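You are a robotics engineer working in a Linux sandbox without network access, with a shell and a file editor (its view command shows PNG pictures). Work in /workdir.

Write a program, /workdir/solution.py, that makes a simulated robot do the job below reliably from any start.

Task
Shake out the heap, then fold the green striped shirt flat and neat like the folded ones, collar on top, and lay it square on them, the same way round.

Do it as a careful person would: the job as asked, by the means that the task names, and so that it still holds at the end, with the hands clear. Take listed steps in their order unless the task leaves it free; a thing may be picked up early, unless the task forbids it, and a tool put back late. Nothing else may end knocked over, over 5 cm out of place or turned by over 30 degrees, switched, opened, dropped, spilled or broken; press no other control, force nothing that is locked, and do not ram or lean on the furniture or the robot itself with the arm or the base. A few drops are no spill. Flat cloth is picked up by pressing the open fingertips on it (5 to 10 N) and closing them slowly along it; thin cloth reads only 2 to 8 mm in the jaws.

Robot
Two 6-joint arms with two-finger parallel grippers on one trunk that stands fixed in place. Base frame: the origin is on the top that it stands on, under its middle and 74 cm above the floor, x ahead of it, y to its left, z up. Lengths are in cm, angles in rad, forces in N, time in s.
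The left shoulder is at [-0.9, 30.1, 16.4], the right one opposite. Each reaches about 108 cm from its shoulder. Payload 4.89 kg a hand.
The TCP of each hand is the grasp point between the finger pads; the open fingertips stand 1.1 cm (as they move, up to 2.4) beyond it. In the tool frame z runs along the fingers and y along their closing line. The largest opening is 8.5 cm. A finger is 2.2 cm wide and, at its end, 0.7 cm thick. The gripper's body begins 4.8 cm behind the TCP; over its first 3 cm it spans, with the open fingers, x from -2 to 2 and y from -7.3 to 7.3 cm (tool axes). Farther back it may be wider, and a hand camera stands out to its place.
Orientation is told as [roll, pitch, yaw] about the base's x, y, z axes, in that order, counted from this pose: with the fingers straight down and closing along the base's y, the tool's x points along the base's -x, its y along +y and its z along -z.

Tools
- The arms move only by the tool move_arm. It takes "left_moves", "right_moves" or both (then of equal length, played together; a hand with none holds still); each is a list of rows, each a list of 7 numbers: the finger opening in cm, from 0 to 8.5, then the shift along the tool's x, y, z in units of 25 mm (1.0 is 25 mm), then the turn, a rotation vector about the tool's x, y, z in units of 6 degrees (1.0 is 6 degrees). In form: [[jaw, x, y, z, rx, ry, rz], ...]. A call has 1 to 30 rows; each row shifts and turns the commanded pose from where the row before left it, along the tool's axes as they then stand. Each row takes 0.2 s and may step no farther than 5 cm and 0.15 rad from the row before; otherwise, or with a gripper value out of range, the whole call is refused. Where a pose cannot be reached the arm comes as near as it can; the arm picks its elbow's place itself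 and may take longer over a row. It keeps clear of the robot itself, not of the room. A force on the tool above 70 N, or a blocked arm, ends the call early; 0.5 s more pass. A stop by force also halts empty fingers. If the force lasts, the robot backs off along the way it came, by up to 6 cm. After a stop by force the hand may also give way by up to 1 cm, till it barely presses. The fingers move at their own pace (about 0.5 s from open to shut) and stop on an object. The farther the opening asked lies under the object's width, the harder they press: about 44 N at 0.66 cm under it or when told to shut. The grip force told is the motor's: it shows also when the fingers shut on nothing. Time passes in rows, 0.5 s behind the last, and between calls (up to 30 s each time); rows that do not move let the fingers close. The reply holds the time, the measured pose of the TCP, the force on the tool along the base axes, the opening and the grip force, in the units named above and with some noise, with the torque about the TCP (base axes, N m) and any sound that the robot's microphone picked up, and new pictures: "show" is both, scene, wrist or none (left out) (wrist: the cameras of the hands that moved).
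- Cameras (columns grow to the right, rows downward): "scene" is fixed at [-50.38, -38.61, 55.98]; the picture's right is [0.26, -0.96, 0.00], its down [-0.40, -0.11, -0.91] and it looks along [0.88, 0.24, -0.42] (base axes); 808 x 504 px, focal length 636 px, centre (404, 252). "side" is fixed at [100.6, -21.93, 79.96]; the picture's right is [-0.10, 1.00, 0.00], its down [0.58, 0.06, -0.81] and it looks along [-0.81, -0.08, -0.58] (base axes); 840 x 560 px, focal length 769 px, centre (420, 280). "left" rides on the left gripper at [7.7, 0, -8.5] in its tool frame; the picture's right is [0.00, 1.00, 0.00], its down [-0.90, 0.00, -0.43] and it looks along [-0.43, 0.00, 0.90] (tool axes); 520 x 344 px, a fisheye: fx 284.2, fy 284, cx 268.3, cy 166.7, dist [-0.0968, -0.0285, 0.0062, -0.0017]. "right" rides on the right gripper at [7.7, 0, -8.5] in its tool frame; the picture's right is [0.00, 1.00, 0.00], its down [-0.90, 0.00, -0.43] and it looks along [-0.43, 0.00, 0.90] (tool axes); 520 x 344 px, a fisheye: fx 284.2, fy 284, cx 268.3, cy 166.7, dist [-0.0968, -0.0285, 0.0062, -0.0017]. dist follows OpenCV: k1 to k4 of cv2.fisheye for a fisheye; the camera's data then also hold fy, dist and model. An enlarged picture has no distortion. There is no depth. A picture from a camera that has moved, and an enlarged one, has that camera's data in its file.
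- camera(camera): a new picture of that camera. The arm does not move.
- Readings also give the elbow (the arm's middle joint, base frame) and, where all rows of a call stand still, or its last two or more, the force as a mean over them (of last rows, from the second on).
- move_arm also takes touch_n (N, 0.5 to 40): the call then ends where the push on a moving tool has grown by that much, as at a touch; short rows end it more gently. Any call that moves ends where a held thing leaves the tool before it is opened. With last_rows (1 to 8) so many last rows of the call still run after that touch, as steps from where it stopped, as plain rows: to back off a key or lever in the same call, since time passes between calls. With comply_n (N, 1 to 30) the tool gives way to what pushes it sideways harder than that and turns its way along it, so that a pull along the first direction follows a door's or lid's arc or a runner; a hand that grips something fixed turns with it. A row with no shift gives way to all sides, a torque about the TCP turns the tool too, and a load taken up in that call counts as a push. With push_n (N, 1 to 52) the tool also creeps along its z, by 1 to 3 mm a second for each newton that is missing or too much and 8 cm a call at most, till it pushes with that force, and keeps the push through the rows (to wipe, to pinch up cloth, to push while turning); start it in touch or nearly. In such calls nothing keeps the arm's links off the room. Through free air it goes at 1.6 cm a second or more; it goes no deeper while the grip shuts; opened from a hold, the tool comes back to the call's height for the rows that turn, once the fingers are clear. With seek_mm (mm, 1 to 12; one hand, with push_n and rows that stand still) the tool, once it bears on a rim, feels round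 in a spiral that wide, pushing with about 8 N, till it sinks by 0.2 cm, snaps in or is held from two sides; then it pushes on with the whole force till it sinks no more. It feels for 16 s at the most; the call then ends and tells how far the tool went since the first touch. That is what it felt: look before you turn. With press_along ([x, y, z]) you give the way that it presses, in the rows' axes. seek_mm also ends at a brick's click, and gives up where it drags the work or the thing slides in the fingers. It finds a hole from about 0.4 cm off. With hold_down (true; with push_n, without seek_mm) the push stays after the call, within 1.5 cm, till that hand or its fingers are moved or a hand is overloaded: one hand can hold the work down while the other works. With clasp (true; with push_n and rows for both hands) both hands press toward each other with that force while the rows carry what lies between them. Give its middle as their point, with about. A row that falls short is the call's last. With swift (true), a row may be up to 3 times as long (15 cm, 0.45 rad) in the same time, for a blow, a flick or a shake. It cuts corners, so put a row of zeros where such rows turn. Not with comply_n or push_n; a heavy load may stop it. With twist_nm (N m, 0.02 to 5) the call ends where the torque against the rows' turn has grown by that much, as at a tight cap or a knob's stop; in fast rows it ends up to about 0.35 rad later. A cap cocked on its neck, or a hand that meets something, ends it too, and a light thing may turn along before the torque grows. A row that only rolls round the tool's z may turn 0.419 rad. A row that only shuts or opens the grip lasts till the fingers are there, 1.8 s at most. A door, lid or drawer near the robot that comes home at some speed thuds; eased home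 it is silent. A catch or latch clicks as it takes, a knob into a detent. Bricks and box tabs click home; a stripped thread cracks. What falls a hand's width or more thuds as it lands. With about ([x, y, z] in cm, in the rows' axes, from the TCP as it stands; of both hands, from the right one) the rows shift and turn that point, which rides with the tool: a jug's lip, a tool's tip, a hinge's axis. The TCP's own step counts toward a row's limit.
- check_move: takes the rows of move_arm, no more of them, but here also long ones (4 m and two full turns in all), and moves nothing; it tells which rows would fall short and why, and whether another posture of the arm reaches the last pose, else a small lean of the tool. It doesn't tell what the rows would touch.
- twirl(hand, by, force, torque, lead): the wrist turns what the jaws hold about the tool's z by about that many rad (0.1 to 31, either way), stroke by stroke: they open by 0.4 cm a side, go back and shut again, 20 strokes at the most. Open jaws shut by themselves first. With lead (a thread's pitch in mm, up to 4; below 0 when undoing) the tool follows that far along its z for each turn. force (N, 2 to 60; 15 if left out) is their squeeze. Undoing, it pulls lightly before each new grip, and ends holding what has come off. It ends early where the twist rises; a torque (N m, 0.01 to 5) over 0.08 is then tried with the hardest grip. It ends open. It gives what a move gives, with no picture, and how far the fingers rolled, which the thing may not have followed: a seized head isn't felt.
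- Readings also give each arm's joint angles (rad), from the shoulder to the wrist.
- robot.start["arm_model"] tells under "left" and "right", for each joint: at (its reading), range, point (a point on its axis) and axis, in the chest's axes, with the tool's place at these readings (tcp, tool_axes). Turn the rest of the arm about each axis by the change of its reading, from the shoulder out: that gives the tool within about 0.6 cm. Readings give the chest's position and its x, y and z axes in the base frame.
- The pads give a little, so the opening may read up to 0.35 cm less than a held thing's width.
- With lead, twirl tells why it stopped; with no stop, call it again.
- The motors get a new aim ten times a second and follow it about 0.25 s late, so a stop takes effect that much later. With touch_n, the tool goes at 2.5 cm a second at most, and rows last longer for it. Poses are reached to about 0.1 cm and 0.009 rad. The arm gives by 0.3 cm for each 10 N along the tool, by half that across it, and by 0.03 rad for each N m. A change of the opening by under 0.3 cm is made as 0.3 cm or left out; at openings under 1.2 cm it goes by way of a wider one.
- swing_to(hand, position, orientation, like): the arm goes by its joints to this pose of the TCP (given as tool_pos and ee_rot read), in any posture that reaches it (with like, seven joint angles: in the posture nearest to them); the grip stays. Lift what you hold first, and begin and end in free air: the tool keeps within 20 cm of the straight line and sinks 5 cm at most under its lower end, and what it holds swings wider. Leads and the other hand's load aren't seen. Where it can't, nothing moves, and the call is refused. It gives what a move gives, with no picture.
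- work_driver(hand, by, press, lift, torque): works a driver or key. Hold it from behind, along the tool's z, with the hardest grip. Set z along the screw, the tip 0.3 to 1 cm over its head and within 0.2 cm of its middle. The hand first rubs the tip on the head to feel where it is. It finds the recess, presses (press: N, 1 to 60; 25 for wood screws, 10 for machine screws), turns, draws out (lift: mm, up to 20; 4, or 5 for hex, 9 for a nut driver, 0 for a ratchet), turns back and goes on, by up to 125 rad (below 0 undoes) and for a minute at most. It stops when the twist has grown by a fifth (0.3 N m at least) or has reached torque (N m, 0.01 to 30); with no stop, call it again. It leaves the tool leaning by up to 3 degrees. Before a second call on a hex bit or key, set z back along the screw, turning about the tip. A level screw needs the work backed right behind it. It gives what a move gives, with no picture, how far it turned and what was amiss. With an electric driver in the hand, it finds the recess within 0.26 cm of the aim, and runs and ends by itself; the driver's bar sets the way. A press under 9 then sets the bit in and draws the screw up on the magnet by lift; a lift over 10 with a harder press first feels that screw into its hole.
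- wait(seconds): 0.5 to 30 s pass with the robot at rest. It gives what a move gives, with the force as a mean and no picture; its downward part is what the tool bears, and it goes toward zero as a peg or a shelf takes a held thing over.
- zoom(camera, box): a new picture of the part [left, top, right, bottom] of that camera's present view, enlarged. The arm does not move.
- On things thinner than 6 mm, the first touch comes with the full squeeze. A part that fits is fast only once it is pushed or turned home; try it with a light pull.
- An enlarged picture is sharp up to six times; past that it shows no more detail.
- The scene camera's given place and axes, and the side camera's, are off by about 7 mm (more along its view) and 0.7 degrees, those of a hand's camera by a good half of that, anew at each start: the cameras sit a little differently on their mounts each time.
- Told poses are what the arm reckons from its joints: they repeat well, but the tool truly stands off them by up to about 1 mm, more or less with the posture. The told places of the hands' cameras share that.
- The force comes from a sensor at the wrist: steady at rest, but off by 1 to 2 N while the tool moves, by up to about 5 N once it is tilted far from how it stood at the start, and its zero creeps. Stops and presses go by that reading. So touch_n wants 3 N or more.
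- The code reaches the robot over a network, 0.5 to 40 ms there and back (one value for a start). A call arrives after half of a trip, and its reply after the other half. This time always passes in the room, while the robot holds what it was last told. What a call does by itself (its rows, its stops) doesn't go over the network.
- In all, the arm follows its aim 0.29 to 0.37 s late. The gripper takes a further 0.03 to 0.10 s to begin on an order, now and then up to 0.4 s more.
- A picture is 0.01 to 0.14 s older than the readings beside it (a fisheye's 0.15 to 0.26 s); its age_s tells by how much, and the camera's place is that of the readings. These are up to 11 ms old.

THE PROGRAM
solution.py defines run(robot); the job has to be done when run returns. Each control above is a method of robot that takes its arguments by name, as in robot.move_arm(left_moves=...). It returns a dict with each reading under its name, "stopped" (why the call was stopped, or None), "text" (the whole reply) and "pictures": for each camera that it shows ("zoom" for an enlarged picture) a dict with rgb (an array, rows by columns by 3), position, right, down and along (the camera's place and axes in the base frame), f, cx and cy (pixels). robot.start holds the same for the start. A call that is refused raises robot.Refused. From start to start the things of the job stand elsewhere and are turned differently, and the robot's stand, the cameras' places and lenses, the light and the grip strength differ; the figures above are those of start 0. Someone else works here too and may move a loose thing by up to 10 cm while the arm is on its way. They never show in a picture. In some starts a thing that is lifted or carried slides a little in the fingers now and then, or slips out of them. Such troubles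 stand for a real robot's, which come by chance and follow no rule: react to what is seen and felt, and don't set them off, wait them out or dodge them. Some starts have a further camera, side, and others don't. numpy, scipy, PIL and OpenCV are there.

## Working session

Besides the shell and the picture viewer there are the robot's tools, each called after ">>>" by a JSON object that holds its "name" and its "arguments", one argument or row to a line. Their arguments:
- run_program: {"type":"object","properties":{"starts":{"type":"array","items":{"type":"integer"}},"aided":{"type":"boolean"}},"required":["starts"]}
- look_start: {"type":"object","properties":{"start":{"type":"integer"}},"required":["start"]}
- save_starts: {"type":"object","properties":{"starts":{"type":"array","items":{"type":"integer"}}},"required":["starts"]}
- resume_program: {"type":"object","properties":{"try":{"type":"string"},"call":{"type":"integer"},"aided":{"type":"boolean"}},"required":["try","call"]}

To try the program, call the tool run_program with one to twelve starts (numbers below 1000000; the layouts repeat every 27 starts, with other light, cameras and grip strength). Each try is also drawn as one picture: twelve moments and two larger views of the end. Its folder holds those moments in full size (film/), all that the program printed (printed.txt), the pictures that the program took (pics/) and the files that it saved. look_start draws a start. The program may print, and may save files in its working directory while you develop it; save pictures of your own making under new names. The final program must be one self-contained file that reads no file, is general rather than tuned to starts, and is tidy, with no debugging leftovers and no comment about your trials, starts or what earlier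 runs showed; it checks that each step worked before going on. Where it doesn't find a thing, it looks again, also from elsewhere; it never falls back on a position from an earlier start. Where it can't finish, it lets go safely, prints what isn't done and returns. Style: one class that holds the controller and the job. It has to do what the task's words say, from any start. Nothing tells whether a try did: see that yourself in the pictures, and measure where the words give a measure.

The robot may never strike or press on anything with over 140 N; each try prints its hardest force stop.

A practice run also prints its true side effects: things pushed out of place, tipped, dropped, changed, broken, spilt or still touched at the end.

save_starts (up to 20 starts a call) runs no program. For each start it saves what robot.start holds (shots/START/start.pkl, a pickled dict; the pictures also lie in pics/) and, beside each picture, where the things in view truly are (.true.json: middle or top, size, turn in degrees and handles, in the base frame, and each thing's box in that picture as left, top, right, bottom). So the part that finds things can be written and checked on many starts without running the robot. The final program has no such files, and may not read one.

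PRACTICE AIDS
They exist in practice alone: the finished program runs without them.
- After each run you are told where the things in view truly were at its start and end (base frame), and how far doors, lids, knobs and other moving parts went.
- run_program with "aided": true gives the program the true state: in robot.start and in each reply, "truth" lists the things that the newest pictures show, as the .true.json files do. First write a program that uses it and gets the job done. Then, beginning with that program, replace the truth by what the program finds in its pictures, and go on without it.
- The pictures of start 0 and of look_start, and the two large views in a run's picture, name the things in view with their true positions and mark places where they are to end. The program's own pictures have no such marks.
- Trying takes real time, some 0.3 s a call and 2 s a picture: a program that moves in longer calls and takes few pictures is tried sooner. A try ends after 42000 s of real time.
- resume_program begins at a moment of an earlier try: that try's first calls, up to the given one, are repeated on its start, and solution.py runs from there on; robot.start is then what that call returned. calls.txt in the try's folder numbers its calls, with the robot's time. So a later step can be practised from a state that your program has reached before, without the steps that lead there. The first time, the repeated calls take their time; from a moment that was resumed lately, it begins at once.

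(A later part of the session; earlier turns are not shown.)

```bash
cd /workdir; ls; wc -l src/*.py; grep -n "MARGIN" src/*.py; cat dev/build.sh; cat dev/ed.py
```

```text
dev
pics
runs
shots
solution.py
src
src_022
src_024
src_025
src_026
src_038
src_040
src_041
src_tuck
src_v8
start0
  189 src/a_geometry.py
  246 src/b_vision.py
  123 src/c_tracks.py
  709 src/d_job.py
 1267 total
src/a_geometry.py:31:MARGINS = np.array([0.5, 0.5, 0.5, 0.5, 1.2, 1.2, 0.5, 0, 0, 0, 2.5])
src/a_geometry.py:152:    return np.minimum(capsule_gap(links[..., 6:, :, :], (RADII + MARGINS / 3)[6:], links[..., :3, :, :], RADII[:3]),
src/a_geometry.py:157:    return capsule_gap(a, RADII + MARGINS, b, RADII + MARGINS)
src/b_vision.py:245:    global MARGIN; MARGIN = ((2 * floor - pale) * beyond).sum() / 4
#!/bin/bash
# build.sh [tail]  -> solution.py
cd /workdir; cat src/a_geometry.py src/b_vision.py src/c_tracks.py src/d_job.py $1 > ${OUT:-solution.py}
def sub(path, old, new, count=1):
    s=open(path).read(); assert s.count(old)>=1,(path,old[:60]); open(path,'w').write(s.replace(old,new,count))
def between(path, a, b, new):
    s=open(path).read(); i=s.index(a); j=s.index(b,i) if b else len(s); open(path,'w').write(s[:i]+new+s[j:])
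A,B,C,D=(f'/workdir/src/{n}.py' for n in ('a_geometry','b_vision','c_tracks','d_job')); T='/workdir/dev/log_tail.py'
```

```bash
cd /workdir; cat src/d_job.py
```

```text
class ShirtFolder:
    """Moves the two arms and does the job."""

    def __init__(self, robot):
        self.robot, self.state = robot, dict(robot.start)
        self.jaw = {hand: min(8.5, self.state[f"{hand}_width"]) for hand in HANDS}
        self.table = self.pile = self.outline = None
        self.tilt, self.rest = dict.fromkeys(HANDS), {}
        self.random = np.random.default_rng(0)
        self.shaken, self.last = False, None
        self.misses = self.vain_shakes = self.spreads = self.redone = self.knocks = 0

    # Readings and motion

    def pose(self, hand):
        turn = Rotation.from_euler("xyz", self.state[f"{hand}_ee_rot"]).as_matrix()
        return np.array(self.state[f"{hand}_tool_pos"], float), turn @ TOOL_DOWN

    def joints(self, hand):
        return np.delete(np.array(self.state[f"{hand}_joint angles"], float), 2)

    def holds(self, hand):
        return self.jaw[hand] == 0 and self.state[f"{hand}_width"] > 0.1

    def thickness(self, hand):
        """How thick the held cloth would be without the squeeze."""
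        return self.state[f"{hand}_width"] + 0.006 * self.state[f"{hand}_grasp_force"]

    def send(self, rows, **options):
        self.state.update(self.robot.move_arm(**{f"{hand}_moves": r for hand, r in rows.items()}, **options))
        self.jaw.update({hand: r[-1][0] for hand, r in rows.items()})
        stopped = self.state["stopped"]
        if stopped and "touch_n" not in options and "left the tool" not in stopped:
            self.knocks += 1
            raise RuntimeError(f"an arm has met something ({stopped})")

    def follow(self, ways, step=4.6, turn=0.138, jaws=None, **options):
        """Play the poses (positions, axes) of the hands together; False if they did not get to the last."""
        jaws = {**self.jaw, **(jaws or {})}
        count = len(next(iter(ways.values()))[0])
        path = {hand: [self.pose(hand)] for hand in ways}
        for i, pace in enumerate(np.broadcast_to(step, count)):
            moves = {hand: (*path[hand][-1], p[i] - path[hand][-1][0],
                            Rotation.from_matrix(path[hand][-1][1].T @ R[i]).as_rotvec())
                     for hand, (p, R) in ways.items()}
            n = int(max(max(np.linalg.norm(d) / pace, np.linalg.norm(w) / turn) for _, _, d, w in moves.values())) + 1
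            for hand, (p, R, d, w) in moves.items():
                shares = np.arange(1, n + 1) / n
                path[hand] += [(p + f * d, R @ Rotation.from_rotvec(f * w).as_matrix()) for f in shares]
        scale = 3 if options.get("swift") else 1
        for first in range(1, len(next(iter(path.values()))), 30):
            goals = {hand: poses[first:first + 30] for hand, poses in path.items()}
            self.send({hand: self.rows(hand, poses, jaws[hand], scale) for hand, poses in goals.items()}, **options)
            if self.state["stopped"] or any(np.linalg.norm(self.pose(h)[0] - g[-1][0]) > 2.5 for h, g in goals.items()):
                return False
        return True

    def rows(self, hand, poses, jaw, scale):
        (p, R), rows = self.pose(hand), []
        for goal, axes in poses:
            d, w = R.T @ (goal - p), Rotation.from_matrix(R.T @ axes).as_rotvec()
            d *= min(1, 4.98 * scale / (np.linalg.norm(d) + 1e-9))
            w *= min(1, 0.1495 * scale / (np.linalg.norm(w) + 1e-9))
            rows.append([float(jaw), *(d / 2.5).tolist(), *(w / np.radians(6)).tolist()])
            p, R = p + R @ d, R @ Rotation.from_rotvec(w).as_matrix()
        return rows

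    def travel(self, goal, jaws=None):
        """Take the empty hands through free air to these joint angles."""
        for _ in range(6):
            corners = self.route(goal)
            q = np.vstack([np.linspace(a, b, 120) for a, b in zip(corners, corners[1:])])
            poses = {hand: forward(hand, q[:, k])[:2] for k, hand in enumerate(HANDS)}
            rows = np.max([np.maximum(np.linalg.norm(np.diff(p, axis=0), axis=1) / 4.3,
                                      Rotation.from_matrix(R[:-1].transpose(0, 2, 1) @ R[1:]).magnitude() / 0.128)
                           for p, R in poses.values()], 0).cumsum()
            i = [*np.searchsorted(rows, np.linspace(0, rows[-1], int(rows[-1]) + 2)[1:-1]), -1, -1]
            if self.follow({hand: (p[i], R[i]) for hand, (p, R) in poses.items()}, 4.95, 0.149, jaws):
                return
        raise RuntimeError("an arm is held up")

    # Planning

    def ground(self, xy, margin=3.0):
        if self.pile is None:
            return np.zeros(xy.shape[:-1])
        return (PILE_TOP + 0.5) * (outside(self.pile, BOARD, xy) < margin)

    def clearance(self, xy):
        """How far places on the table are from its edges, from the pile and from the robot's feet."""
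        feet = [np.linalg.norm(xy - (BASE * m)[:2], axis=-1) - 8 for m in MIRROR.values()]
        post = np.linalg.norm(xy, axis=-1) - 7
        return np.min([-outside(*self.table, xy), outside(self.pile, BOARD, xy), post, *feet], 0)

    def room(self, hand, q):
        """How clear an arm is of itself, the table, the pile and the room around the table, and its links."""
        links = forward(hand, q)[2]
        ends, radii = links[..., 3:10, :, :], RADII[3:10, None]
        gaps = [ends[..., 2] - OFF_TABLE[:, None]]
        if self.pile:
            spots = np.linspace(ends[..., 0, :], ends[..., 1, :], 7, axis=-2)
            to_pile = np.maximum(outside(self.pile, BOARD, spots), spots[..., 2] - PILE_TOP - 0.5)
            gaps.append(to_pile - OFF_PILE[:, None])
        if self.table:
            frame, half = self.table
            to_wall = half[1] - local(frame, ends)[..., 1] - radii
            # Things hang on the wall higher up. An arm that is mounted close to it has its elbow's swing free.
            wanted = np.interp(ends[..., 2], (30, 45), (2, OVERHANG))
            mount = half[1] - local(frame, BASE * MIRROR[hand])[1]
            wanted[..., 0, :] = wanted[..., 1, 0] = min(OVERHANG, mount - ELBOW_SWING)
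            gaps += [to_wall - wanted, ELBOW_ROOM - outside(frame, half, ends) - radii]
        return np.min([self_gap(links), 40 * (q[..., 1] + 0.5), *(gap.min((-1, -2)) for gap in gaps)], 0), links

    def parks(self, hand):
        """Postures in which an idle arm can wait, and their links."""
        now = self.joints(hand)
        q = np.array([now] + [[a, b, c, b + c, 1.57, now[5] / 2] for a in (-1.7, -1.3, -0.9, -0.5, 0, 0.5)
                              for b, c in ((0, 1.35), (0, 1.0), (0.35, 0.9))])
        gap, links = self.room(hand, q)
        usable = (gap > 0) & (links[:, -1, 1, 2] > 14)
        return q[usable], links[usable]

    def route(self, goal):
        """Corners of a free way for both arms in joint space, found by growing a tree from either end."""
        ends = np.array([[self.joints(hand) for hand in HANDS], [goal.get(hand, self.joints(hand)) for hand in HANDS]])
        floors = [min(13, forward(hand, ends[:, k])[2][:, 8:, :, 2].min() - 1.5) for k, hand in enumerate(HANDS)]

        def gap(q):
            gaps, links = zip(*(self.room(hand, q[:, k]) for k, hand in enumerate(HANDS)))
            heights = [arm[:, 8:, :, 2].min((-1, -2)) - floor for arm, floor in zip(links, floors)]
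            ranges = [inverse(hand, *forward(hand, q[:, k])[:2])[1] + 1 for k, hand in enumerate(HANDS)]
            return np.min([*gaps, *heights, *ranges, mutual_gap(*links)], 0)

        def advance(a, b):
            """How far the arms get on the straight way from a to b, and whether that is all the way."""
            q = np.linspace(a, b, int(np.abs((b - a) * (1, 1, 1, 0.6, 0.6, 0.3)).max() / 0.06) + 2)
            blocked = gap(q) < least
            return (q[max(0, blocked.argmax() - 2)], False) if blocked.any() else (b, True)

        def grow(tree, q):
            branch = min(tree, key=lambda branch: np.square(branch[-1] - q).sum())
            end, arrived = advance(branch[-1], q)
            tree.append(branch + [end])
            return arrived

        least = min(1.0, gap(ends).min() - 0.3)
        trees, q = [[[end]] for end in ends], ends[1]
        for n in range(1200):
            grow(trees[n % 2], q)
            if grow(trees[1 - n % 2], trees[n % 2][-1][-1]):
                way, corners = trees[0][-1] + trees[1][-1][::-1], [0]
                while corners[-1] < len(way) - 1:
                    later = range(len(way) - 1, corners[-1] + 1, -1)
                    corners.append(next((i for i in later if advance(way[corners[-1]], way[i])[1]), corners[-1] + 1))
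                return [way[i] for i in corners]
            q = ends[0] + self.random.random((2, 1)) * (ends[1] - ends[0]) - (0, 0.1, 0.2, 0.3, 0, 0)
            q += self.random.normal(0, min(0.8, 0.15 + 0.01 * n), (2, 6)) * (1, 0.6, 0.6, 0.6, 0.5, 0.3)
            q = np.where(self.random.random((2, 1)) < 0.25, ends[1 - n % 2], np.clip(q, JOINT_LOW, JOINT_HIGH))
        raise RuntimeError("there is no free way for the arms")

    def choices(self, hand, track, k, layers):
        """Every tilt of a hand at every key of a track, for each layer (swivel, flip), with its cost."""
        R = tool_axes(track.azimuth[:, None] + layers[:, :1, None], TILTS[:, 0], TILTS[:, 1], layers[:, 1:, None])
        p = track.points[:, k, None] - tip_reach(0) * R[..., 2]
        q, gap = inverse(hand, p, R)
        gap[:, :2, ~CAN_PINCH] = -9
        live = (gap > 0).any(2).all(1)
        if not live.any():
            return None
        layers, R, p, q, gap = layers[live], R[live], p[live], q[live], gap[live]
        reached, links = gap > 0, np.zeros(gap.shape + (len(RADII), 2, 3), np.float32)
        room, links[reached] = self.room(hand, q[reached])
        gap[reached] = np.minimum(gap[reached], room)
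        cost = crowding(gap) + track.weight[:, None] * ((R[..., :2, 2] + track.wrist[:, None]) ** 2).sum(-1)
        cost[:, 0] += PINCH_COST + 2.5 * np.abs(layers[:, :1]) + 0.03 * np.abs(q[:, 0, :, 5] - self.joints(hand)[5])
        jump = np.abs(q[:, 1:, :, None, ::5] - q[:, :-1, None, :, ::5]).max(-1)
        step = 0.5 * TILT_CHANGE + BARRED * ((jump > 1.2) | (TILT_CHANGE > 0.35))
        step[:, 0] += BARRED * (TILT_CHANGE > 0)
        step += track.style.stiff * np.abs(TILTS[:, None, 0] - TILTS[:, 0])
        return SimpleNamespace(layers=layers, p=p, R=R, q=q, links=links, cost=cost, step=step)

    def plan_with(self, track, layers):
        """The poses along a track for the hands in this order (each with its layers), or None."""
        choices, ways, park, crossed = [], [], {}, 0
        for k, hand in enumerate(layers):
            choices.append(self.choices(hand, track, k, layers[hand]))
            ways.append(choices[-1] and cheapest(choices[-1]))
            if not ways[-1] or ways[-1].cost > BARRED / 2:
                return None
        if len(ways) == 1:
            idle = next(hand for hand in HANDS if hand not in layers)
            q, links = self.parks(idle)
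            j = mutual_gap(ways[0].links, links[:, None]).min(1).argmax()
            park[idle], other = q[j], np.broadcast_to(links[j], ways[0].links.shape)
        else:
            for k in (0, 1, 0, 1) if mutual_gap(ways[0].links, ways[1].links).min() < 3 else ():
                ways[k] = cheapest(choices[k], ways[1 - k].links)
                if k and ways[k].total < BARRED / 2:
                    break
            other = ways[1].links
            grip = {hand: way.p[1] for hand, way in zip(layers, ways)}
            crossed = excess(unit(grip["right"] - grip["left"])[1] - 0.3)
        cost = sum(way.cost for way in ways) + crowding(mutual_gap(ways[0].links, other)).sum() + 12 * crossed
        if cost > BARRED / 2:
            return None
        gaps, links = zip(*map(self.halfway, layers, ways))
        worst = min(np.min(gaps), mutual_gap(links[0], other[1:] if park else links[1]).min())
        if worst < -1.5:
            return None
        cost += 4 * excess(-worst) + self.snagging(track, (ways[0].links, other))
        return SimpleNamespace(cost=cost, track=track, park=park, ways=dict(zip(layers, ways)))

    def halfway(self, hand, way):
        """The arm's room and links midway between the keys."""
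        u, _, v = np.linalg.svd(way.R[1:] + way.R[:-1])
        q, gap = inverse(hand, (way.p[1:] + way.p[:-1]) / 2, u @ v)
        room, links = self.room(hand, q)
        return np.minimum(gap + 1, room), links

    def snagging(self, track, arms):
        """The cost of hanging cloth that brushes the robot or is held beyond the table."""
        top = np.concatenate([track.points, track.points.mean(1, keepdims=True)], 1)[2:-2]
        cloth = np.stack([top - UP, at(top, np.clip(top[..., 2] - track.style.length - 2, 0, None))], -2)
        gaps = [capsule_gap(cloth, np.full(top.shape[1], 3.0), arm[2:-2, :5], RADII[:5]) for arm in arms]
        gaps.append(capsule_gap(cloth, np.full(top.shape[1], 3.0), POST, POST_RADII))
        return 0.08 * excess(-np.min(gaps, 0)).sum() + 0.02 * excess(outside(*self.table, top)).sum()

    def plan(self, track):
        """The best plan for a track with either hand at either end, or None."""
        plans, tips = [], np.linspace(track.points[:-1], track.points[1:], 6)
        if (tips[..., 2] < self.ground(tips)).any():
            return None
        for swivels in filter(len, (track.style.swivels[:1], track.style.swivels[1:])):
            swivels = {track.style.swivels[0], *swivels}
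            layers = np.array([(swivel, flip) for swivel in swivels for flip in (1, -1)])
            for hands in itertools.permutations(HANDS, track.points.shape[1]):
                plans.append(self.plan_with(track, dict.fromkeys(hands, layers)))
            if any(plan and plan.cost < 6 for plan in plans):
                break
        return min(filter(None, plans), key=lambda plan: plan.cost, default=None)

    def places(self, footprint):
        """Frames all over the table, and how badly a footprint (u, v, clearance, weight), mirrored in v, fits there."""
        xy = grid(-10, 80, -70, 71, 3.0).reshape(-1, 2)
        xy, axes = xy[self.clearance(xy) > 5], heading(np.radians(np.arange(0, 360, 15)))
        frames = np.repeat(xy, len(axes), 0)[:, None], np.tile(axes, (len(xy), 1))[:, None]
        footprint = np.vstack([footprint, np.multiply(footprint, (1, -1, 1, 1))])
        return frames, excess(footprint[:, 2] - self.clearance(place(frames, footprint[:, :2]))) @ footprint[:, 3]

    def best_place(self, frames, misfit, guess, tracks, tries=150):
        """The plan for the last of the tracks that a frame gives, at the frame where all of them go best."""
        guess, found = misfit + guess, []
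        for _ in range(tries):
            i = guess.argmin()
            if len(found) == 6 or found and guess[i] > min(cost for cost, _ in found):
                break
            frame = frames[0][i, 0], frames[1][i, 0]
            alike = (np.linalg.norm(frames[0][:, 0] - frame[0], axis=1) < 7) & (frames[1][:, 0] @ frame[1] > 0.95)
< truncated lines 261-443 >
...    if self.misses:
            self.let_go(plan, 0)
            return False
        keys = range(2, plan.track.hang + 1)
        left = self.carry(plan, keys, step=4.8)
        if all(map(self.holds, plan.ways)):
            return True
        if plan.track.style in (HALVE, DRAPE):
            self.carry(plan, range(keys.stop - len(left) - 1, 1, -1))
            self.let_go(plan, 0)
        else:
            self.lay(plan, keys.stop - len(left))
        return False

    def lay(self, plan, first=None):
        """Lay the cloth down along the rest of the plan and let go."""
        keys = range(first or plan.track.hang + 1, len(plan.track.points) - 1)
        while keys:
            keys = self.carry(plan, keys, step=plan.track.style.speed)
        self.last, self.outline = plan.track.style, place(plan.frame, plan.track.style.outline)
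        self.let_go(plan)

    def release(self):
        """Lower what the hands still hold, open them and raise them."""
        def shift(hands, rise, **options):
            self.follow({hand: ([self.pose(hand)[0] + rise * UP], [self.pose(hand)[1]]) for hand in hands}, **options)

        holding = list(filter(self.holds, HANDS))
        if holding:
            with contextlib.suppress(RuntimeError, self.robot.Refused):
                shift(holding, min(0, PILE_TOP + 7 - min(self.pose(hand)[0][2] for hand in holding)), touch_n=10)
        low = [hand for hand in HANDS if hand in holding or self.pose(hand)[0][2] < 13]
        if low:
            with contextlib.suppress(RuntimeError, self.robot.Refused):
                shift(low, 0, jaws=dict.fromkeys(low, 4.0))
                shift(low, 8)

    # The job

    def drag(self, view, grips):
        """Slide the shirt with one hand to where these two grips are easy to reach; False if there is no way to."""
        core = view.xy.reshape(-1, 2)[ndimage.distance_transform_edt(view.mask).argmax()]
        shifts = grid(-24, 25, -24, 25, 3.0).reshape(-1, 1, 2)
        frames = core + shifts, np.broadcast_to(vec(1, 0), shifts.shape)
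        misfit = (0.3 * excess(3 - self.clearance(self.outline + shifts)).sum(1)
                  + 0.3 * excess(8 - self.clearance(core + shifts * np.linspace(0, 1, 5)[:, None])).sum(1)
                  + 0.04 * np.linalg.norm(shifts[:, 0], axis=1)
                  + 0.15 * np.abs(shifts[:, 0] @ unit(grips[1] - grips[0])))
        floor = 1.0 + self.ground(core, -3.5)
        plan = self.best_place(frames, misfit, effort(grips + shifts), lambda frame: [
            pinch_track(SHAKE, grips + frame[0] - core),
            hand_track(DRAG, core[None], floor, [at([core], floor + 1.5), at([frame[0]], 2.5), at([frame[0]], 1.5)],
                       [0.0] * 3, np.zeros(2))])
        if not plan or np.linalg.norm(plan.frame[0] - core) < 4:
            return False
        if self.take(plan):
            self.lay(plan)
        return True

    def shake(self, grips, floor, safe, widest, front_up=False):
        """Lift the shirt by two points, stretch and shake it and lay it down; False if there is no way to.

        The hands part to the safe span, and on to the widest one unless the cloth gets taut before. With front_up, the
        first grip ends on the left.
        """
        def track(frame, span):
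            ends = place(frame, [(12, span / 2), (12, -span / 2)])
            ends = ends if front_up or effort(grips, ends) < effort(grips, ends[::-1]) else ends[::-1]
            return lay_track(SHAKE, grips, floor, ends, frame[1], slack=max(0.1, span - safe))

        if not self.plan(pinch_track(SHAKE, grips, floor)):
            return False
        hem = 12 - SHAKE.laid[self.shaken]
        body = [(u, v, 2, 0.6) for u in np.linspace(hem + 7, 12, 3) for v in (4, 11)]
        rim = [(hem + 1, v, 3, 1.2) for v in (3, 10, 16)] + [(hem + 7, 17, 1, 0.6), (hem - 3, 15, 0, 0.2)]
        frames, misfit = self.places(body + rim + [(12, 16, 4.5, 1), (0, 17, 0, 0.3)])
        ends, corners = (place(frames, [(u, v), (u, -v)]) for u, v in ((12, 0.4 * widest), (hem + 2, 14)))
        guess = np.minimum(effort(grips, ends), effort(grips, ends[:, ::-1]) + BARRED * front_up) + effort(corners)
        plan = self.best_place(frames, misfit, guess, lambda frame: [
            *(pinch_track(SPREAD, place(frame, mirrored((hem + u, 14)))) for u in (6, 1)), track(frame, widest)])
        if plan and self.take(plan):
            taut = plan.track.hang + 1
            self.follow({hand: (way.p[[taut]], way.R[[taut]]) for hand, way in plan.ways.items()}, touch_n=4)
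            span = np.linalg.norm(np.subtract(*(p + tip_reach(0) * R[:, 2] for p, R in map(self.pose, HANDS))))
            if span < widest - 1:
                layers = {hand: way.layer[None] for hand, way in plan.ways.items()}
                narrower = self.plan_with(track(plan.frame, max(safe, span - 1.5)), layers)
                if narrower:
                    plan.track, plan.ways, taut = narrower.track, narrower.ways, narrower.track.hang + 1
                self.carry(plan, [taut])
            self.carry(plan, taut + np.array([1, 0, 1, 0, 0]), step=14, turn=0.42, swift=True)
            self.shaken, self.vain_shakes = True, self.vain_shakes + 1
            self.lay(plan, taut + 1)
        return bool(plan)

    def shake_by(self, view, tips, front_up):
        """Shake the shirt by these tips, or first drag it to where they are handy; False if there is no way to."""
        grips = inside_tips(view.points, tips, SHAKE.inset + 0.5 * min(self.misses, 2))
        apart = np.linalg.norm(grips[1] - grips[0])
        easy = self.plan(pinch_track(SHAKE, grips))
        if not self.shaken and self.last is not DRAG and (not easy or easy.cost > AWKWARD) and self.drag(view, grips):
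            return True
        widest = max(SHAKE.span, apart)
        safe = min(widest, apart * (0.5 + 0.5 * np.sqrt(max(1, AREA / area(view)))))
        return self.shake(grips, 0.3 + self.ground(grips, -3.5), safe, widest, front_up)

    def shake_out(self, view, frame):
        """Shake the shirt by its sleeves if its frame is known, else by two tips; False if there is no way to."""
        pairs = [(sleeve_tips(view, frame), True)] if frame else []
        pairs += [(tips, False) for tips in farthest_tips(view.points)]
        first = (self.vain_shakes + self.misses // 2) % 4
        return (any(self.shake_by(view, *pair) for pair in pairs[first:] + pairs[:first])
                or self.last is not DRAG and any(self.drag(view, tips) for tips, _ in pairs[:3]))

    def spread(self, view, hem):
        """Lift the shirt by the corners of its hem and lay it out face up; False if there is no way to."""
        uv, sides = local(hem, view.points), (SPREAD.side, -SPREAD.side)
        grips = place(hem, [(uv[np.abs(uv[:, 1] - v) < 1.5, 0].min(initial=3) + SPREAD.inset, v) for v in sides])
        ends = np.array([(SPREAD.inset - LENGTH / 2, v) for v in sides])[::face(view, hem)]
        middle = np.array([(HALF_FOLD - LENGTH / 2, s * HALVE.side) for s in (1, -1)])
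        body = [(u, *rest) for u in np.linspace(-21, 21, 7) for rest in ((3.5, 1, 1), (10, 1.5, 1.2), (15.5, 0.5, 0.5))]
        frames, misfit = self.places(body + [(-21, 14, 1, 0.6), (12, 23, 0, 0.15), (26, 8, 0, 0.15)])
        misfit += 1.5 * excess(5.5 - outside(self.pile, BOARD, place(frames, middle))).sum(-1)
        guess = effort(grips, place(frames, ends)) + effort(place(frames, middle))
        plan = self.best_place(frames, misfit, guess, lambda frame: [
            pinch_track(HALVE, place(frame, middle)), lay_track(SPREAD, grips, 0.3, place(frame, ends), -frame[1])])
        if plan and self.take(plan):
            self.spreads += 1
            self.lay(plan)
        return bool(plan)

    def halve(self, view, flat):
        """Lift the shirt across its middle and lay it down doubled, collar on top; False if there is no way to."""
        grips = place(flat, [(extent(view, flat)[1, 0] / 2, s * HALVE.side) for s in (1, -1)])
        ends = np.array([(HALVE.inset - FOLDED[0], s * HALVE.side) for s in (1, -1)])
        body = [(u, *rest) for u in (-11, -4, 3, 10) for rest in ((3.5, 1, 1), (10, 1.5, 1.2), (15.5, 0.5, 1))]
        frames, misfit = self.places(body + [(2, 22, 0, 0.3), (17, 10, 0, 0.3)])
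        misfit += 0.01 * np.linalg.norm(place(frames, ends) - grips, axis=-1).sum(-1)
        for side, swing in self.drape_ways():
            held = place(frames, DRAPE.grips * (1, side))
            guess = effort(grips, place(frames, ends)) + effort(held, self.drape_ends(side))
            plan = self.best_place(frames, misfit, guess, lambda frame: [
                self.drape_track(frame, side, swing), lay_track(HALVE, grips, 0.3, place(frame, ends), -frame[1])])
            if plan:
                if self.take(plan):
                    self.lay(plan)
                return True
        return False

    def drape_ends(self, side):
        return place(self.pile, DRAPE.ends * (1, side))

    def drape_track(self, frame, side, swing):
        return lay_track(DRAPE, place(frame, DRAPE.grips * (1, side)), 0.5, self.drape_ends(side),
                         side * left_of(self.pile[1]), PILE_TOP + 0.3, bulge=10 * (self.pile[0][0] < 0), swing=swing)

    def drape_plans(self, frame):
        """The plan for each way (side of the pile on which the hands end, swing) that has one, the best first."""
        plans = {way: self.plan(self.drape_track(frame, *way)) for way in itertools.product((1, -1), DRAPE.swings)}
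        costs = {way: plan.cost + 3 * (DRAPE.swings[0] - way[1]) for way, plan in plans.items() if plan}
        return {way: plans[way] for way in sorted(costs, key=costs.get)}

    def drape_ways(self):
        """The ways to drape that are worth preparing, the most promising first."""
        others = [(side, DRAPE.swings[0]) for side in (1, -1)]
        return list(dict.fromkeys([*self.drape_plans((MIDDLE + (15, 0), self.pile[1])), *others]))

    def drape(self, view, halved):
        """Lift the doubled shirt along one side and drape it on the pile in three; False if there is no way to."""
        frame = place(halved, (extent(view, halved)[:, 0].mean(), 0)), halved[1]
        self.find_pile(frame)
        plan = next(iter(self.drape_plans(frame).values()), None)
        if plan and self.take(plan):
            plan.frame = self.pile
            self.lay(plan)
            self.pat()
        return bool(plan)

    def pat(self):
        """Press the corners of the folded shirt flat, or the nearest spots on its sides that a hand gets to."""
        for u, v in PAT.corners:
            spots = place(self.pile, [[(share * u, v)] for share in (1, 0.6, 0.25)])
            plans = (self.plan(pinch_track(PAT, spot, PILE_TOP + 0.9)) for spot in spots)
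            plan = next((plan for plan in plans if plan and plan.cost < 2 * AWKWARD), None)
            if plan:
                self.descend(plan, PAT.jaw, 0)
                self.carry(plan, [0])

    def inspect(self):
        """Whether the shirt lies neatly on the pile, and its frame there (None if much of it lies beside the pile)."""
        view = top_view(self.look(ring(self.pile[0], 17), PILE_TOP), self.pile[0], 32, PILE_TOP + THICKNESS)
        pieces = blobs(keep_only(view, view.mask & (outside(*self.table, view.xy) < 3)), 50)
        if not pieces or (outside(self.pile, BOARD, keep_only(view, np.any(pieces, 0)).points) > 2).mean() > 0.25:
            return False, None
        frame, score = match(view, PACKAGE)
        if score < 0.6:
            return False, self.pile
        u, v = local(frame, view.points).T
        flush = (np.ptp(extent(view, self.pile), axis=0) < 2 * FOLDED + 2.3).all()
        square = frame[1] @ self.pile[1] > np.cos(0.14)
        collar_in_middle = abs(np.percentile(v[u > 0], (0.2, 99.8)).mean()) < 1.8
        smooth = score > 0.85 - 0.03 * self.redone and creases(view, frame) < 2.5 + 1.5 * self.redone
        return smooth and flush and square and collar_in_middle, frame

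    def lift_off(self, frame):
        """Take the shirt off the pile by one of its sides; False if there is no way to."""
        for side in (1, -1)[::(-1) ** self.misses]:
            grips = place(frame, DRAPE.ends * (1, side))
            apart = np.linalg.norm(grips[1] - grips[0])
            if self.shake(grips, PILE_TOP + THICKNESS, apart, apart):
                return True
        return False

    def advance(self, view):
        """Do the next thing that the shirt on the table needs; False if there is no way to."""
        known, again, hopeful = None, False, self.misses < 4
        if self.shaken:
            lenience = 0.015 * np.clip(self.spreads - 1, 0, 6)
            for shape, length, least, act in ((HALVED, 22.3, 0.895, self.drape), (FLAT, LENGTH, 0.86, self.halve)):
                frame, score = match(view, shape)
                if score > 0.7 and abs(np.ptp(extent(view, frame)[:, 0]) - length) < 2.3:
                    known, again = frame, shape is FLAT and self.spreads % 2
                    if hopeful and score > least - lenience and act(view, frame):
                        return True
            hem, score = match(view, HEM)
            if score > 0.93:
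                known, self.vain_shakes = known or hem, 0
                # Laid on its face, the shirt curls its hem under, so it is turned over first.
                if hopeful and face(view, hem) < 0 and self.shake_by(view, sleeve_tips(view, hem), True):
                    return True
                if hopeful and (again or self.last is not SPREAD) and self.spread(view, hem):
                    return True
        return self.shake_out(view, known)

    def step(self):
        """Look, and do what comes next; True once the job is done."""
        if self.outline is None:
            self.survey()
        if self.last is DRAPE:
            neat, frame = self.inspect()
            self.last, self.redone = None, self.redone + 1
            if neat or frame and self.lift_off(frame):
                return neat
        view = self.find_shirt()
        on_pile = not view or outside(self.pile, BOARD, view.points).min() < 1
        if not (view and self.advance(view) or on_pile and self.lift_off(self.pile)):
            raise RuntimeError("the shirt is out of reach")
        return False

    def run(self):
        setbacks = []
        for _ in range(ROUNDS):
            try:
                if self.step():
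                    print("The shirt lies folded on the pile.")
                    return
            except (RuntimeError, self.robot.Refused) as error:
                setbacks.append(str(error))
                self.release()
            if len(setbacks) > 3 or self.knocks > 1 or self.misses > 7:
                break
        undone = "folded neatly on the pile" if self.shaken else "shaken out, folded or laid on the pile"
        print(f"Not done: the shirt is not {undone}.", *setbacks, sep="\n")


def run(robot):
    ShirtFolder(robot).run()
```

```bash
cd /workdir; sed -n 258,446p src/d_job.py
```

```text
                break
            frame = frames[0][i, 0], frames[1][i, 0]
            alike = (np.linalg.norm(frames[0][:, 0] - frame[0], axis=1) < 7) & (frames[1][:, 0] @ frame[1] > 0.95)
            guess[alike] += 4
            guess[i] = np.inf
            wanted = tracks(frame)
            plans = list(itertools.takewhile(bool, map(self.plan, wanted)))
            if len(plans) == len(wanted):
                plans[-1].frame = frame
                found.append((misfit[i] + 0.5 * sum(plan.cost for plan in plans), plans[-1]))
        return min(found, key=lambda f: f[0], default=(0, None))[1]

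    # Seeing

    def viewpoint(self, points, z):
        """The hand and the posture for a view of these points that neither arm nor fingers hide.

        For a camera whose mount is not measured yet, a posture with the hand turned round comes first.
        """
        middle, best = (points.min(0) + points.max(0)) / 2, (np.inf,)
        offsets = np.vstack([np.zeros(2), 14 * heading(np.arange(6) * np.pi / 3)])
        eyes = np.repeat([at(middle + offset, height) for offset in offsets for height in (58, 48)], 12, 0)
        aim = Rotation.from_rotvec(np.cross(-UP, unit(at(middle, z) - eyes))).as_matrix()
        R = aim @ tool_axes(np.arange(len(eyes)) * np.pi / 6, 0.26)
        index, steps = np.arange(len(eyes))[:, None], np.arange(2, 11)
        turns = index - index % 12 + (index + steps) % 12
        sight = np.stack(np.broadcast_arrays(eyes[:, None], at(points, z)), -2)
        x, y, depth = np.einsum("npi,nij->jnp", unit(sight[..., 1, :] - sight[..., 0, :]), R)
        pitch = np.arctan2(-x, depth)
        unseen = excess(-0.1 - pitch) + excess(pitch - np.where(np.abs(y) < 0.22, 0.9, 0.6))
        for hand, idle in (HANDS, HANDS[::-1]):
            q, gap = inverse(hand, eyes - R @ CAMERA, R)
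            room, links = self.room(hand, q)
            parks, parked = self.parks(idle)
            own = np.minimum(capsule_gap(sight[:, :, None], np.zeros(1), links[:, None, :6], RADII[:6]),
                             capsule_gap(sight[:, :, None], np.zeros(1), POST, POST_RADII))
            other = capsule_gap(sight[:, None, :, None], np.zeros(1), parked[:, None], RADII)
            cost = (BARRED * (np.minimum(gap, room) < 1) + 12 * unseen.sum(1) + 0.4 * np.clip(2 - own, 0, 6).sum(1)
                    + 0.1 * np.linalg.norm(eyes[:, :2] - middle, axis=1) + 0.25 * np.abs(q - self.joints(hand)).max(1))
            cost = (cost[:, None] + BARRED * (mutual_gap(links[:, None], parked) < 2)
                    + 0.4 * np.clip(4 - other, 0, 8).sum(2) + 0.2 * np.abs(parks - self.joints(idle)).max(1))
            second = cost[turns] + 5 * (1 + np.cos(steps * np.pi / 6))[:, None]
            total = cost + 0.3 * np.minimum(second.min(1), 30) * (self.tilt[hand] is None)
            i, j = np.unravel_index(total.argmin(), total.shape)
            if total[i, j] < best[0]:
                views = [turns[i, second[i, :, j].argmin()], i] if self.tilt[hand] is None else [i]
                best = total[i, j], hand, [{hand: q[n], idle: parks[j]} for n in views if cost[n, j] < BARRED]
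        return best[1:] if best[0] < BARRED else self.viewpoint(points + 0.2 * (MIDDLE - middle), z)

    def look(self, points, z=0.0):
        """A picture of these points from above, corrected for the way its camera sits on the mount."""
        (hand, postures), pictures = self.viewpoint(points, z), []
        for posture in postures:
            self.travel(posture, dict.fromkeys(HANDS, 8.5))
            pictures.append(self.picture(hand))
        if len(pictures) == 2:
            self.tilt[hand] = mount_error(pictures, at(points.mean(0) + grid(-26, 26, -26, 26, 0.4), z).reshape(-1, 3))
        return pictures[-1] if self.tilt[hand] is None else tilted(pictures[-1], self.tilt[hand])

    def picture(self, hand):
        return self.robot.camera(camera=hand)["pictures"][hand]

    def lookouts(self):
        """Places spread over the table, from which to look for a thing that is missing."""
        frame, half = self.table
        return sorted(place(frame, half * [(0, 0), (0.5, 0.5), (0.5, -0.5), (-0.5, 0.5), (-0.5, -0.5)]),
                      key=lambda xy: np.linalg.norm(xy - MIDDLE))

    def survey(self):
        """Find the table, the pile and roughly the heap."""
        pictures = []
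        for p, lean in SURVEYS:
            self.travel({hand: inverse(hand, p * MIRROR[hand], tool_axes(np.pi / 2, lean))[0] for hand in HANDS})
            pictures += map(self.picture, HANDS)
        self.table = fit_table([top_view(picture, MIDDLE, 90, 0, 0.5) for picture in pictures])
        self.pile = max((match(top_view(p, vec(25, 0), 55, PILE_TOP, 0.5), PACKAGE) for p in pictures),
                        key=lambda found: found[1])[0]
        self.find_pile()
        heaps = [view.points.mean(0) for view in map(self.shirt_in, pictures) if view]
        self.outline = ring(np.mean(heaps, 0) if heaps else MIDDLE, 15)

    def find_pile(self, shirt=None):
        """Measure the pile from above, leaving out the frame of a shirt that lies near it."""
        for spot in [self.pile[0], *self.lookouts()]:
            for _ in range(2):
                view = top_view(self.look(ring(spot, 15), PILE_TOP), spot, 36, PILE_TOP)
                if shirt:
                    keep_only(view, view.mask & (outside(shirt, vec(12, 20), seen_at(view, 1.0)) > 0))
                frame, score = match(view, PACKAGE)
                if score > 0.72 and np.linalg.norm(frame[0] - spot) < 6:
                    self.pile = frame
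                    return
                if score < 0.55:
                    break
                spot = frame[0]
        raise RuntimeError("the pile is not to be found")

    def shirt_in(self, picture):
        """The top view of the shirt alone, or None if the picture does not show it."""
        centre = MIDDLE
        for half, cell in ((70, 0.5), (36, CELL)):
            view = top_view(picture, centre, half, 0.5, cell)
            pile = np.minimum(*(outside(self.pile, FOLDED, xy) for xy in (view.xy, seen_at(view, PILE_TOP))))
            pieces = blobs(keep_only(view, view.mask & (pile > 1.5) & (outside(*self.table, view.xy) < 12)), 50)
            if not pieces:
                return None
            points = keep_only(view, pieces[0]).points
            centre = (points.min(0) + points.max(0)) / 2
        return view

    def find_shirt(self):
        """The top view of the shirt from straight above it, or None if it is nowhere on the table."""
        for outline in [self.outline] + [ring(spot, 25) for spot in self.lookouts()]:
            for _ in range(3):
                picture = self.look(outline)
                frame, score = match(top_view(picture, self.pile[0], 28, PILE_TOP, 0.5), PACKAGE)
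                if score > 0.75 and 2.5 < np.linalg.norm(frame[0] - self.pile[0]) < 13:
                    self.pile = frame
                view = self.shirt_in(picture)
                if view is None:
                    break
                self.outline = view.points[(view.points @ heading(np.arange(8) * np.pi / 4).T).argmax(0)]
                if np.abs(self.outline.min(0) + self.outline.max(0) - outline.min(0) - outline.max(0)).max() < 18:
                    return view
                outline = self.outline
        return None

    # Handling cloth

    def descend(self, plan, jaw, rise):
        """Bring the fingertips down to this far above the plan's grips; False if something stops them much higher."""
        ways = plan.ways
        self.travel({**plan.park, **{hand: way.q[0] for hand, way in ways.items()}}, dict.fromkeys(ways, jaw))
        self.rest = {hand: self.state[f"{hand}_contact_force"][2] for hand in ways}
        shorter = tip_reach(0) - tip_reach(jaw)
        goals = {hand: way.p[1] + (rise + 1.1 * abs(way.R[1][2, 0])) * UP + shorter * way.R[1][:, 2]
                 for hand, way in ways.items()}
        self.follow({hand: ([goals[hand]], [way.R[1]]) for hand, way in ways.items()}, touch_n=10)
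        return all(np.linalg.norm(self.pose(hand)[0] - goals[hand]) < 2.2 for hand in ways)

    def pinch(self, plan):
        """Press the open fingertips on the cloth and close them along it; True if every hand has enough of it."""
        style, ways = plan.track.style, plan.ways
        jaw, push = style.jaw + 0.8 * min(self.misses, 2), style.push + min(self.misses, 2)
        if not self.descend(plan, jaw, 0.6):
            return False
        for _ in range(5):
            self.send({hand: [[jaw, 0, 0, 0, 0, 0, 0]] * 4 for hand in ways}, push_n=push)
            if all(self.state[f"{hand}_contact_force"][2] - self.rest[hand] > 0.55 * push for hand in ways):
                break
        openings, rows = [*np.arange(jaw - 0.8, 1.0, -0.8), 0, 0], {}
        for hand in ways:
            # Where the jaws close along the line between the hands, the inner finger stays in its place.
            (p, R), middle = self.pose(hand), plan.track.points[0].mean(0)
            inward = np.cos(style.closing) * R[:, 1] @ unit(middle - at(p, middle[2]))
            aside = inward * (jaw / 2 - 0.3) / 2.5 / (len(openings) - 1)
            rows[hand] = [[float(opening), 0.12 * (-1) ** k, float(aside * (k > 0)), -0.01, 0, 0, 0]
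                          for k, opening in enumerate(openings)]
        self.send(rows)
        return all(self.holds(hand) and (self.thickness(hand) > style.thin or self.misses > 1) for hand in ways)

    def carry(self, plan, keys, **options):
        """Take the hands through keys of a plan. Returns the keys that are left if a hand loses the cloth."""
        keys, holding = list(keys), [hand for hand in plan.ways if self.holds(hand)]
        while keys:
            if self.follow({hand: (way.p[keys], way.R[keys]) for hand, way in plan.ways.items()}, **options):
                return []
            away = sum(np.linalg.norm(way.p[keys] - self.pose(hand)[0], axis=1) for hand, way in plan.ways.items())
            keys = keys[away.argmin() + 1:]
            if not all(map(self.holds, holding)):
                break
        return keys

    def let_go(self, plan, key=-1):
        """Open the fingers, draw them out of the cloth and go to a key of the plan."""
        ways, jaws = {}, {}
        for hand, way in plan.ways.items():
            p, R = self.pose(hand)
            ways[hand] = [p - back * R[:, 2] for back in (0.3, 0.6, 0.9, 3)] + [way.p[key]], [R] * 4 + [way.R[key]]
            jaws[hand] = min(8.5, max(2.5, self.state[f"{hand}_width"] + 1.8))
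        self.follow(ways, 3.5, jaws=jaws)

    def take(self, plan):
        """Pinch the cloth and bring it to where it hangs; False, with empty hands, if that fails."""
        self.misses += 1 if not self.pinch(plan) else -self.misses
        if self.misses:
            self.let_go(plan, 0)
            return False
        keys = range(2, plan.track.hang + 1)
```

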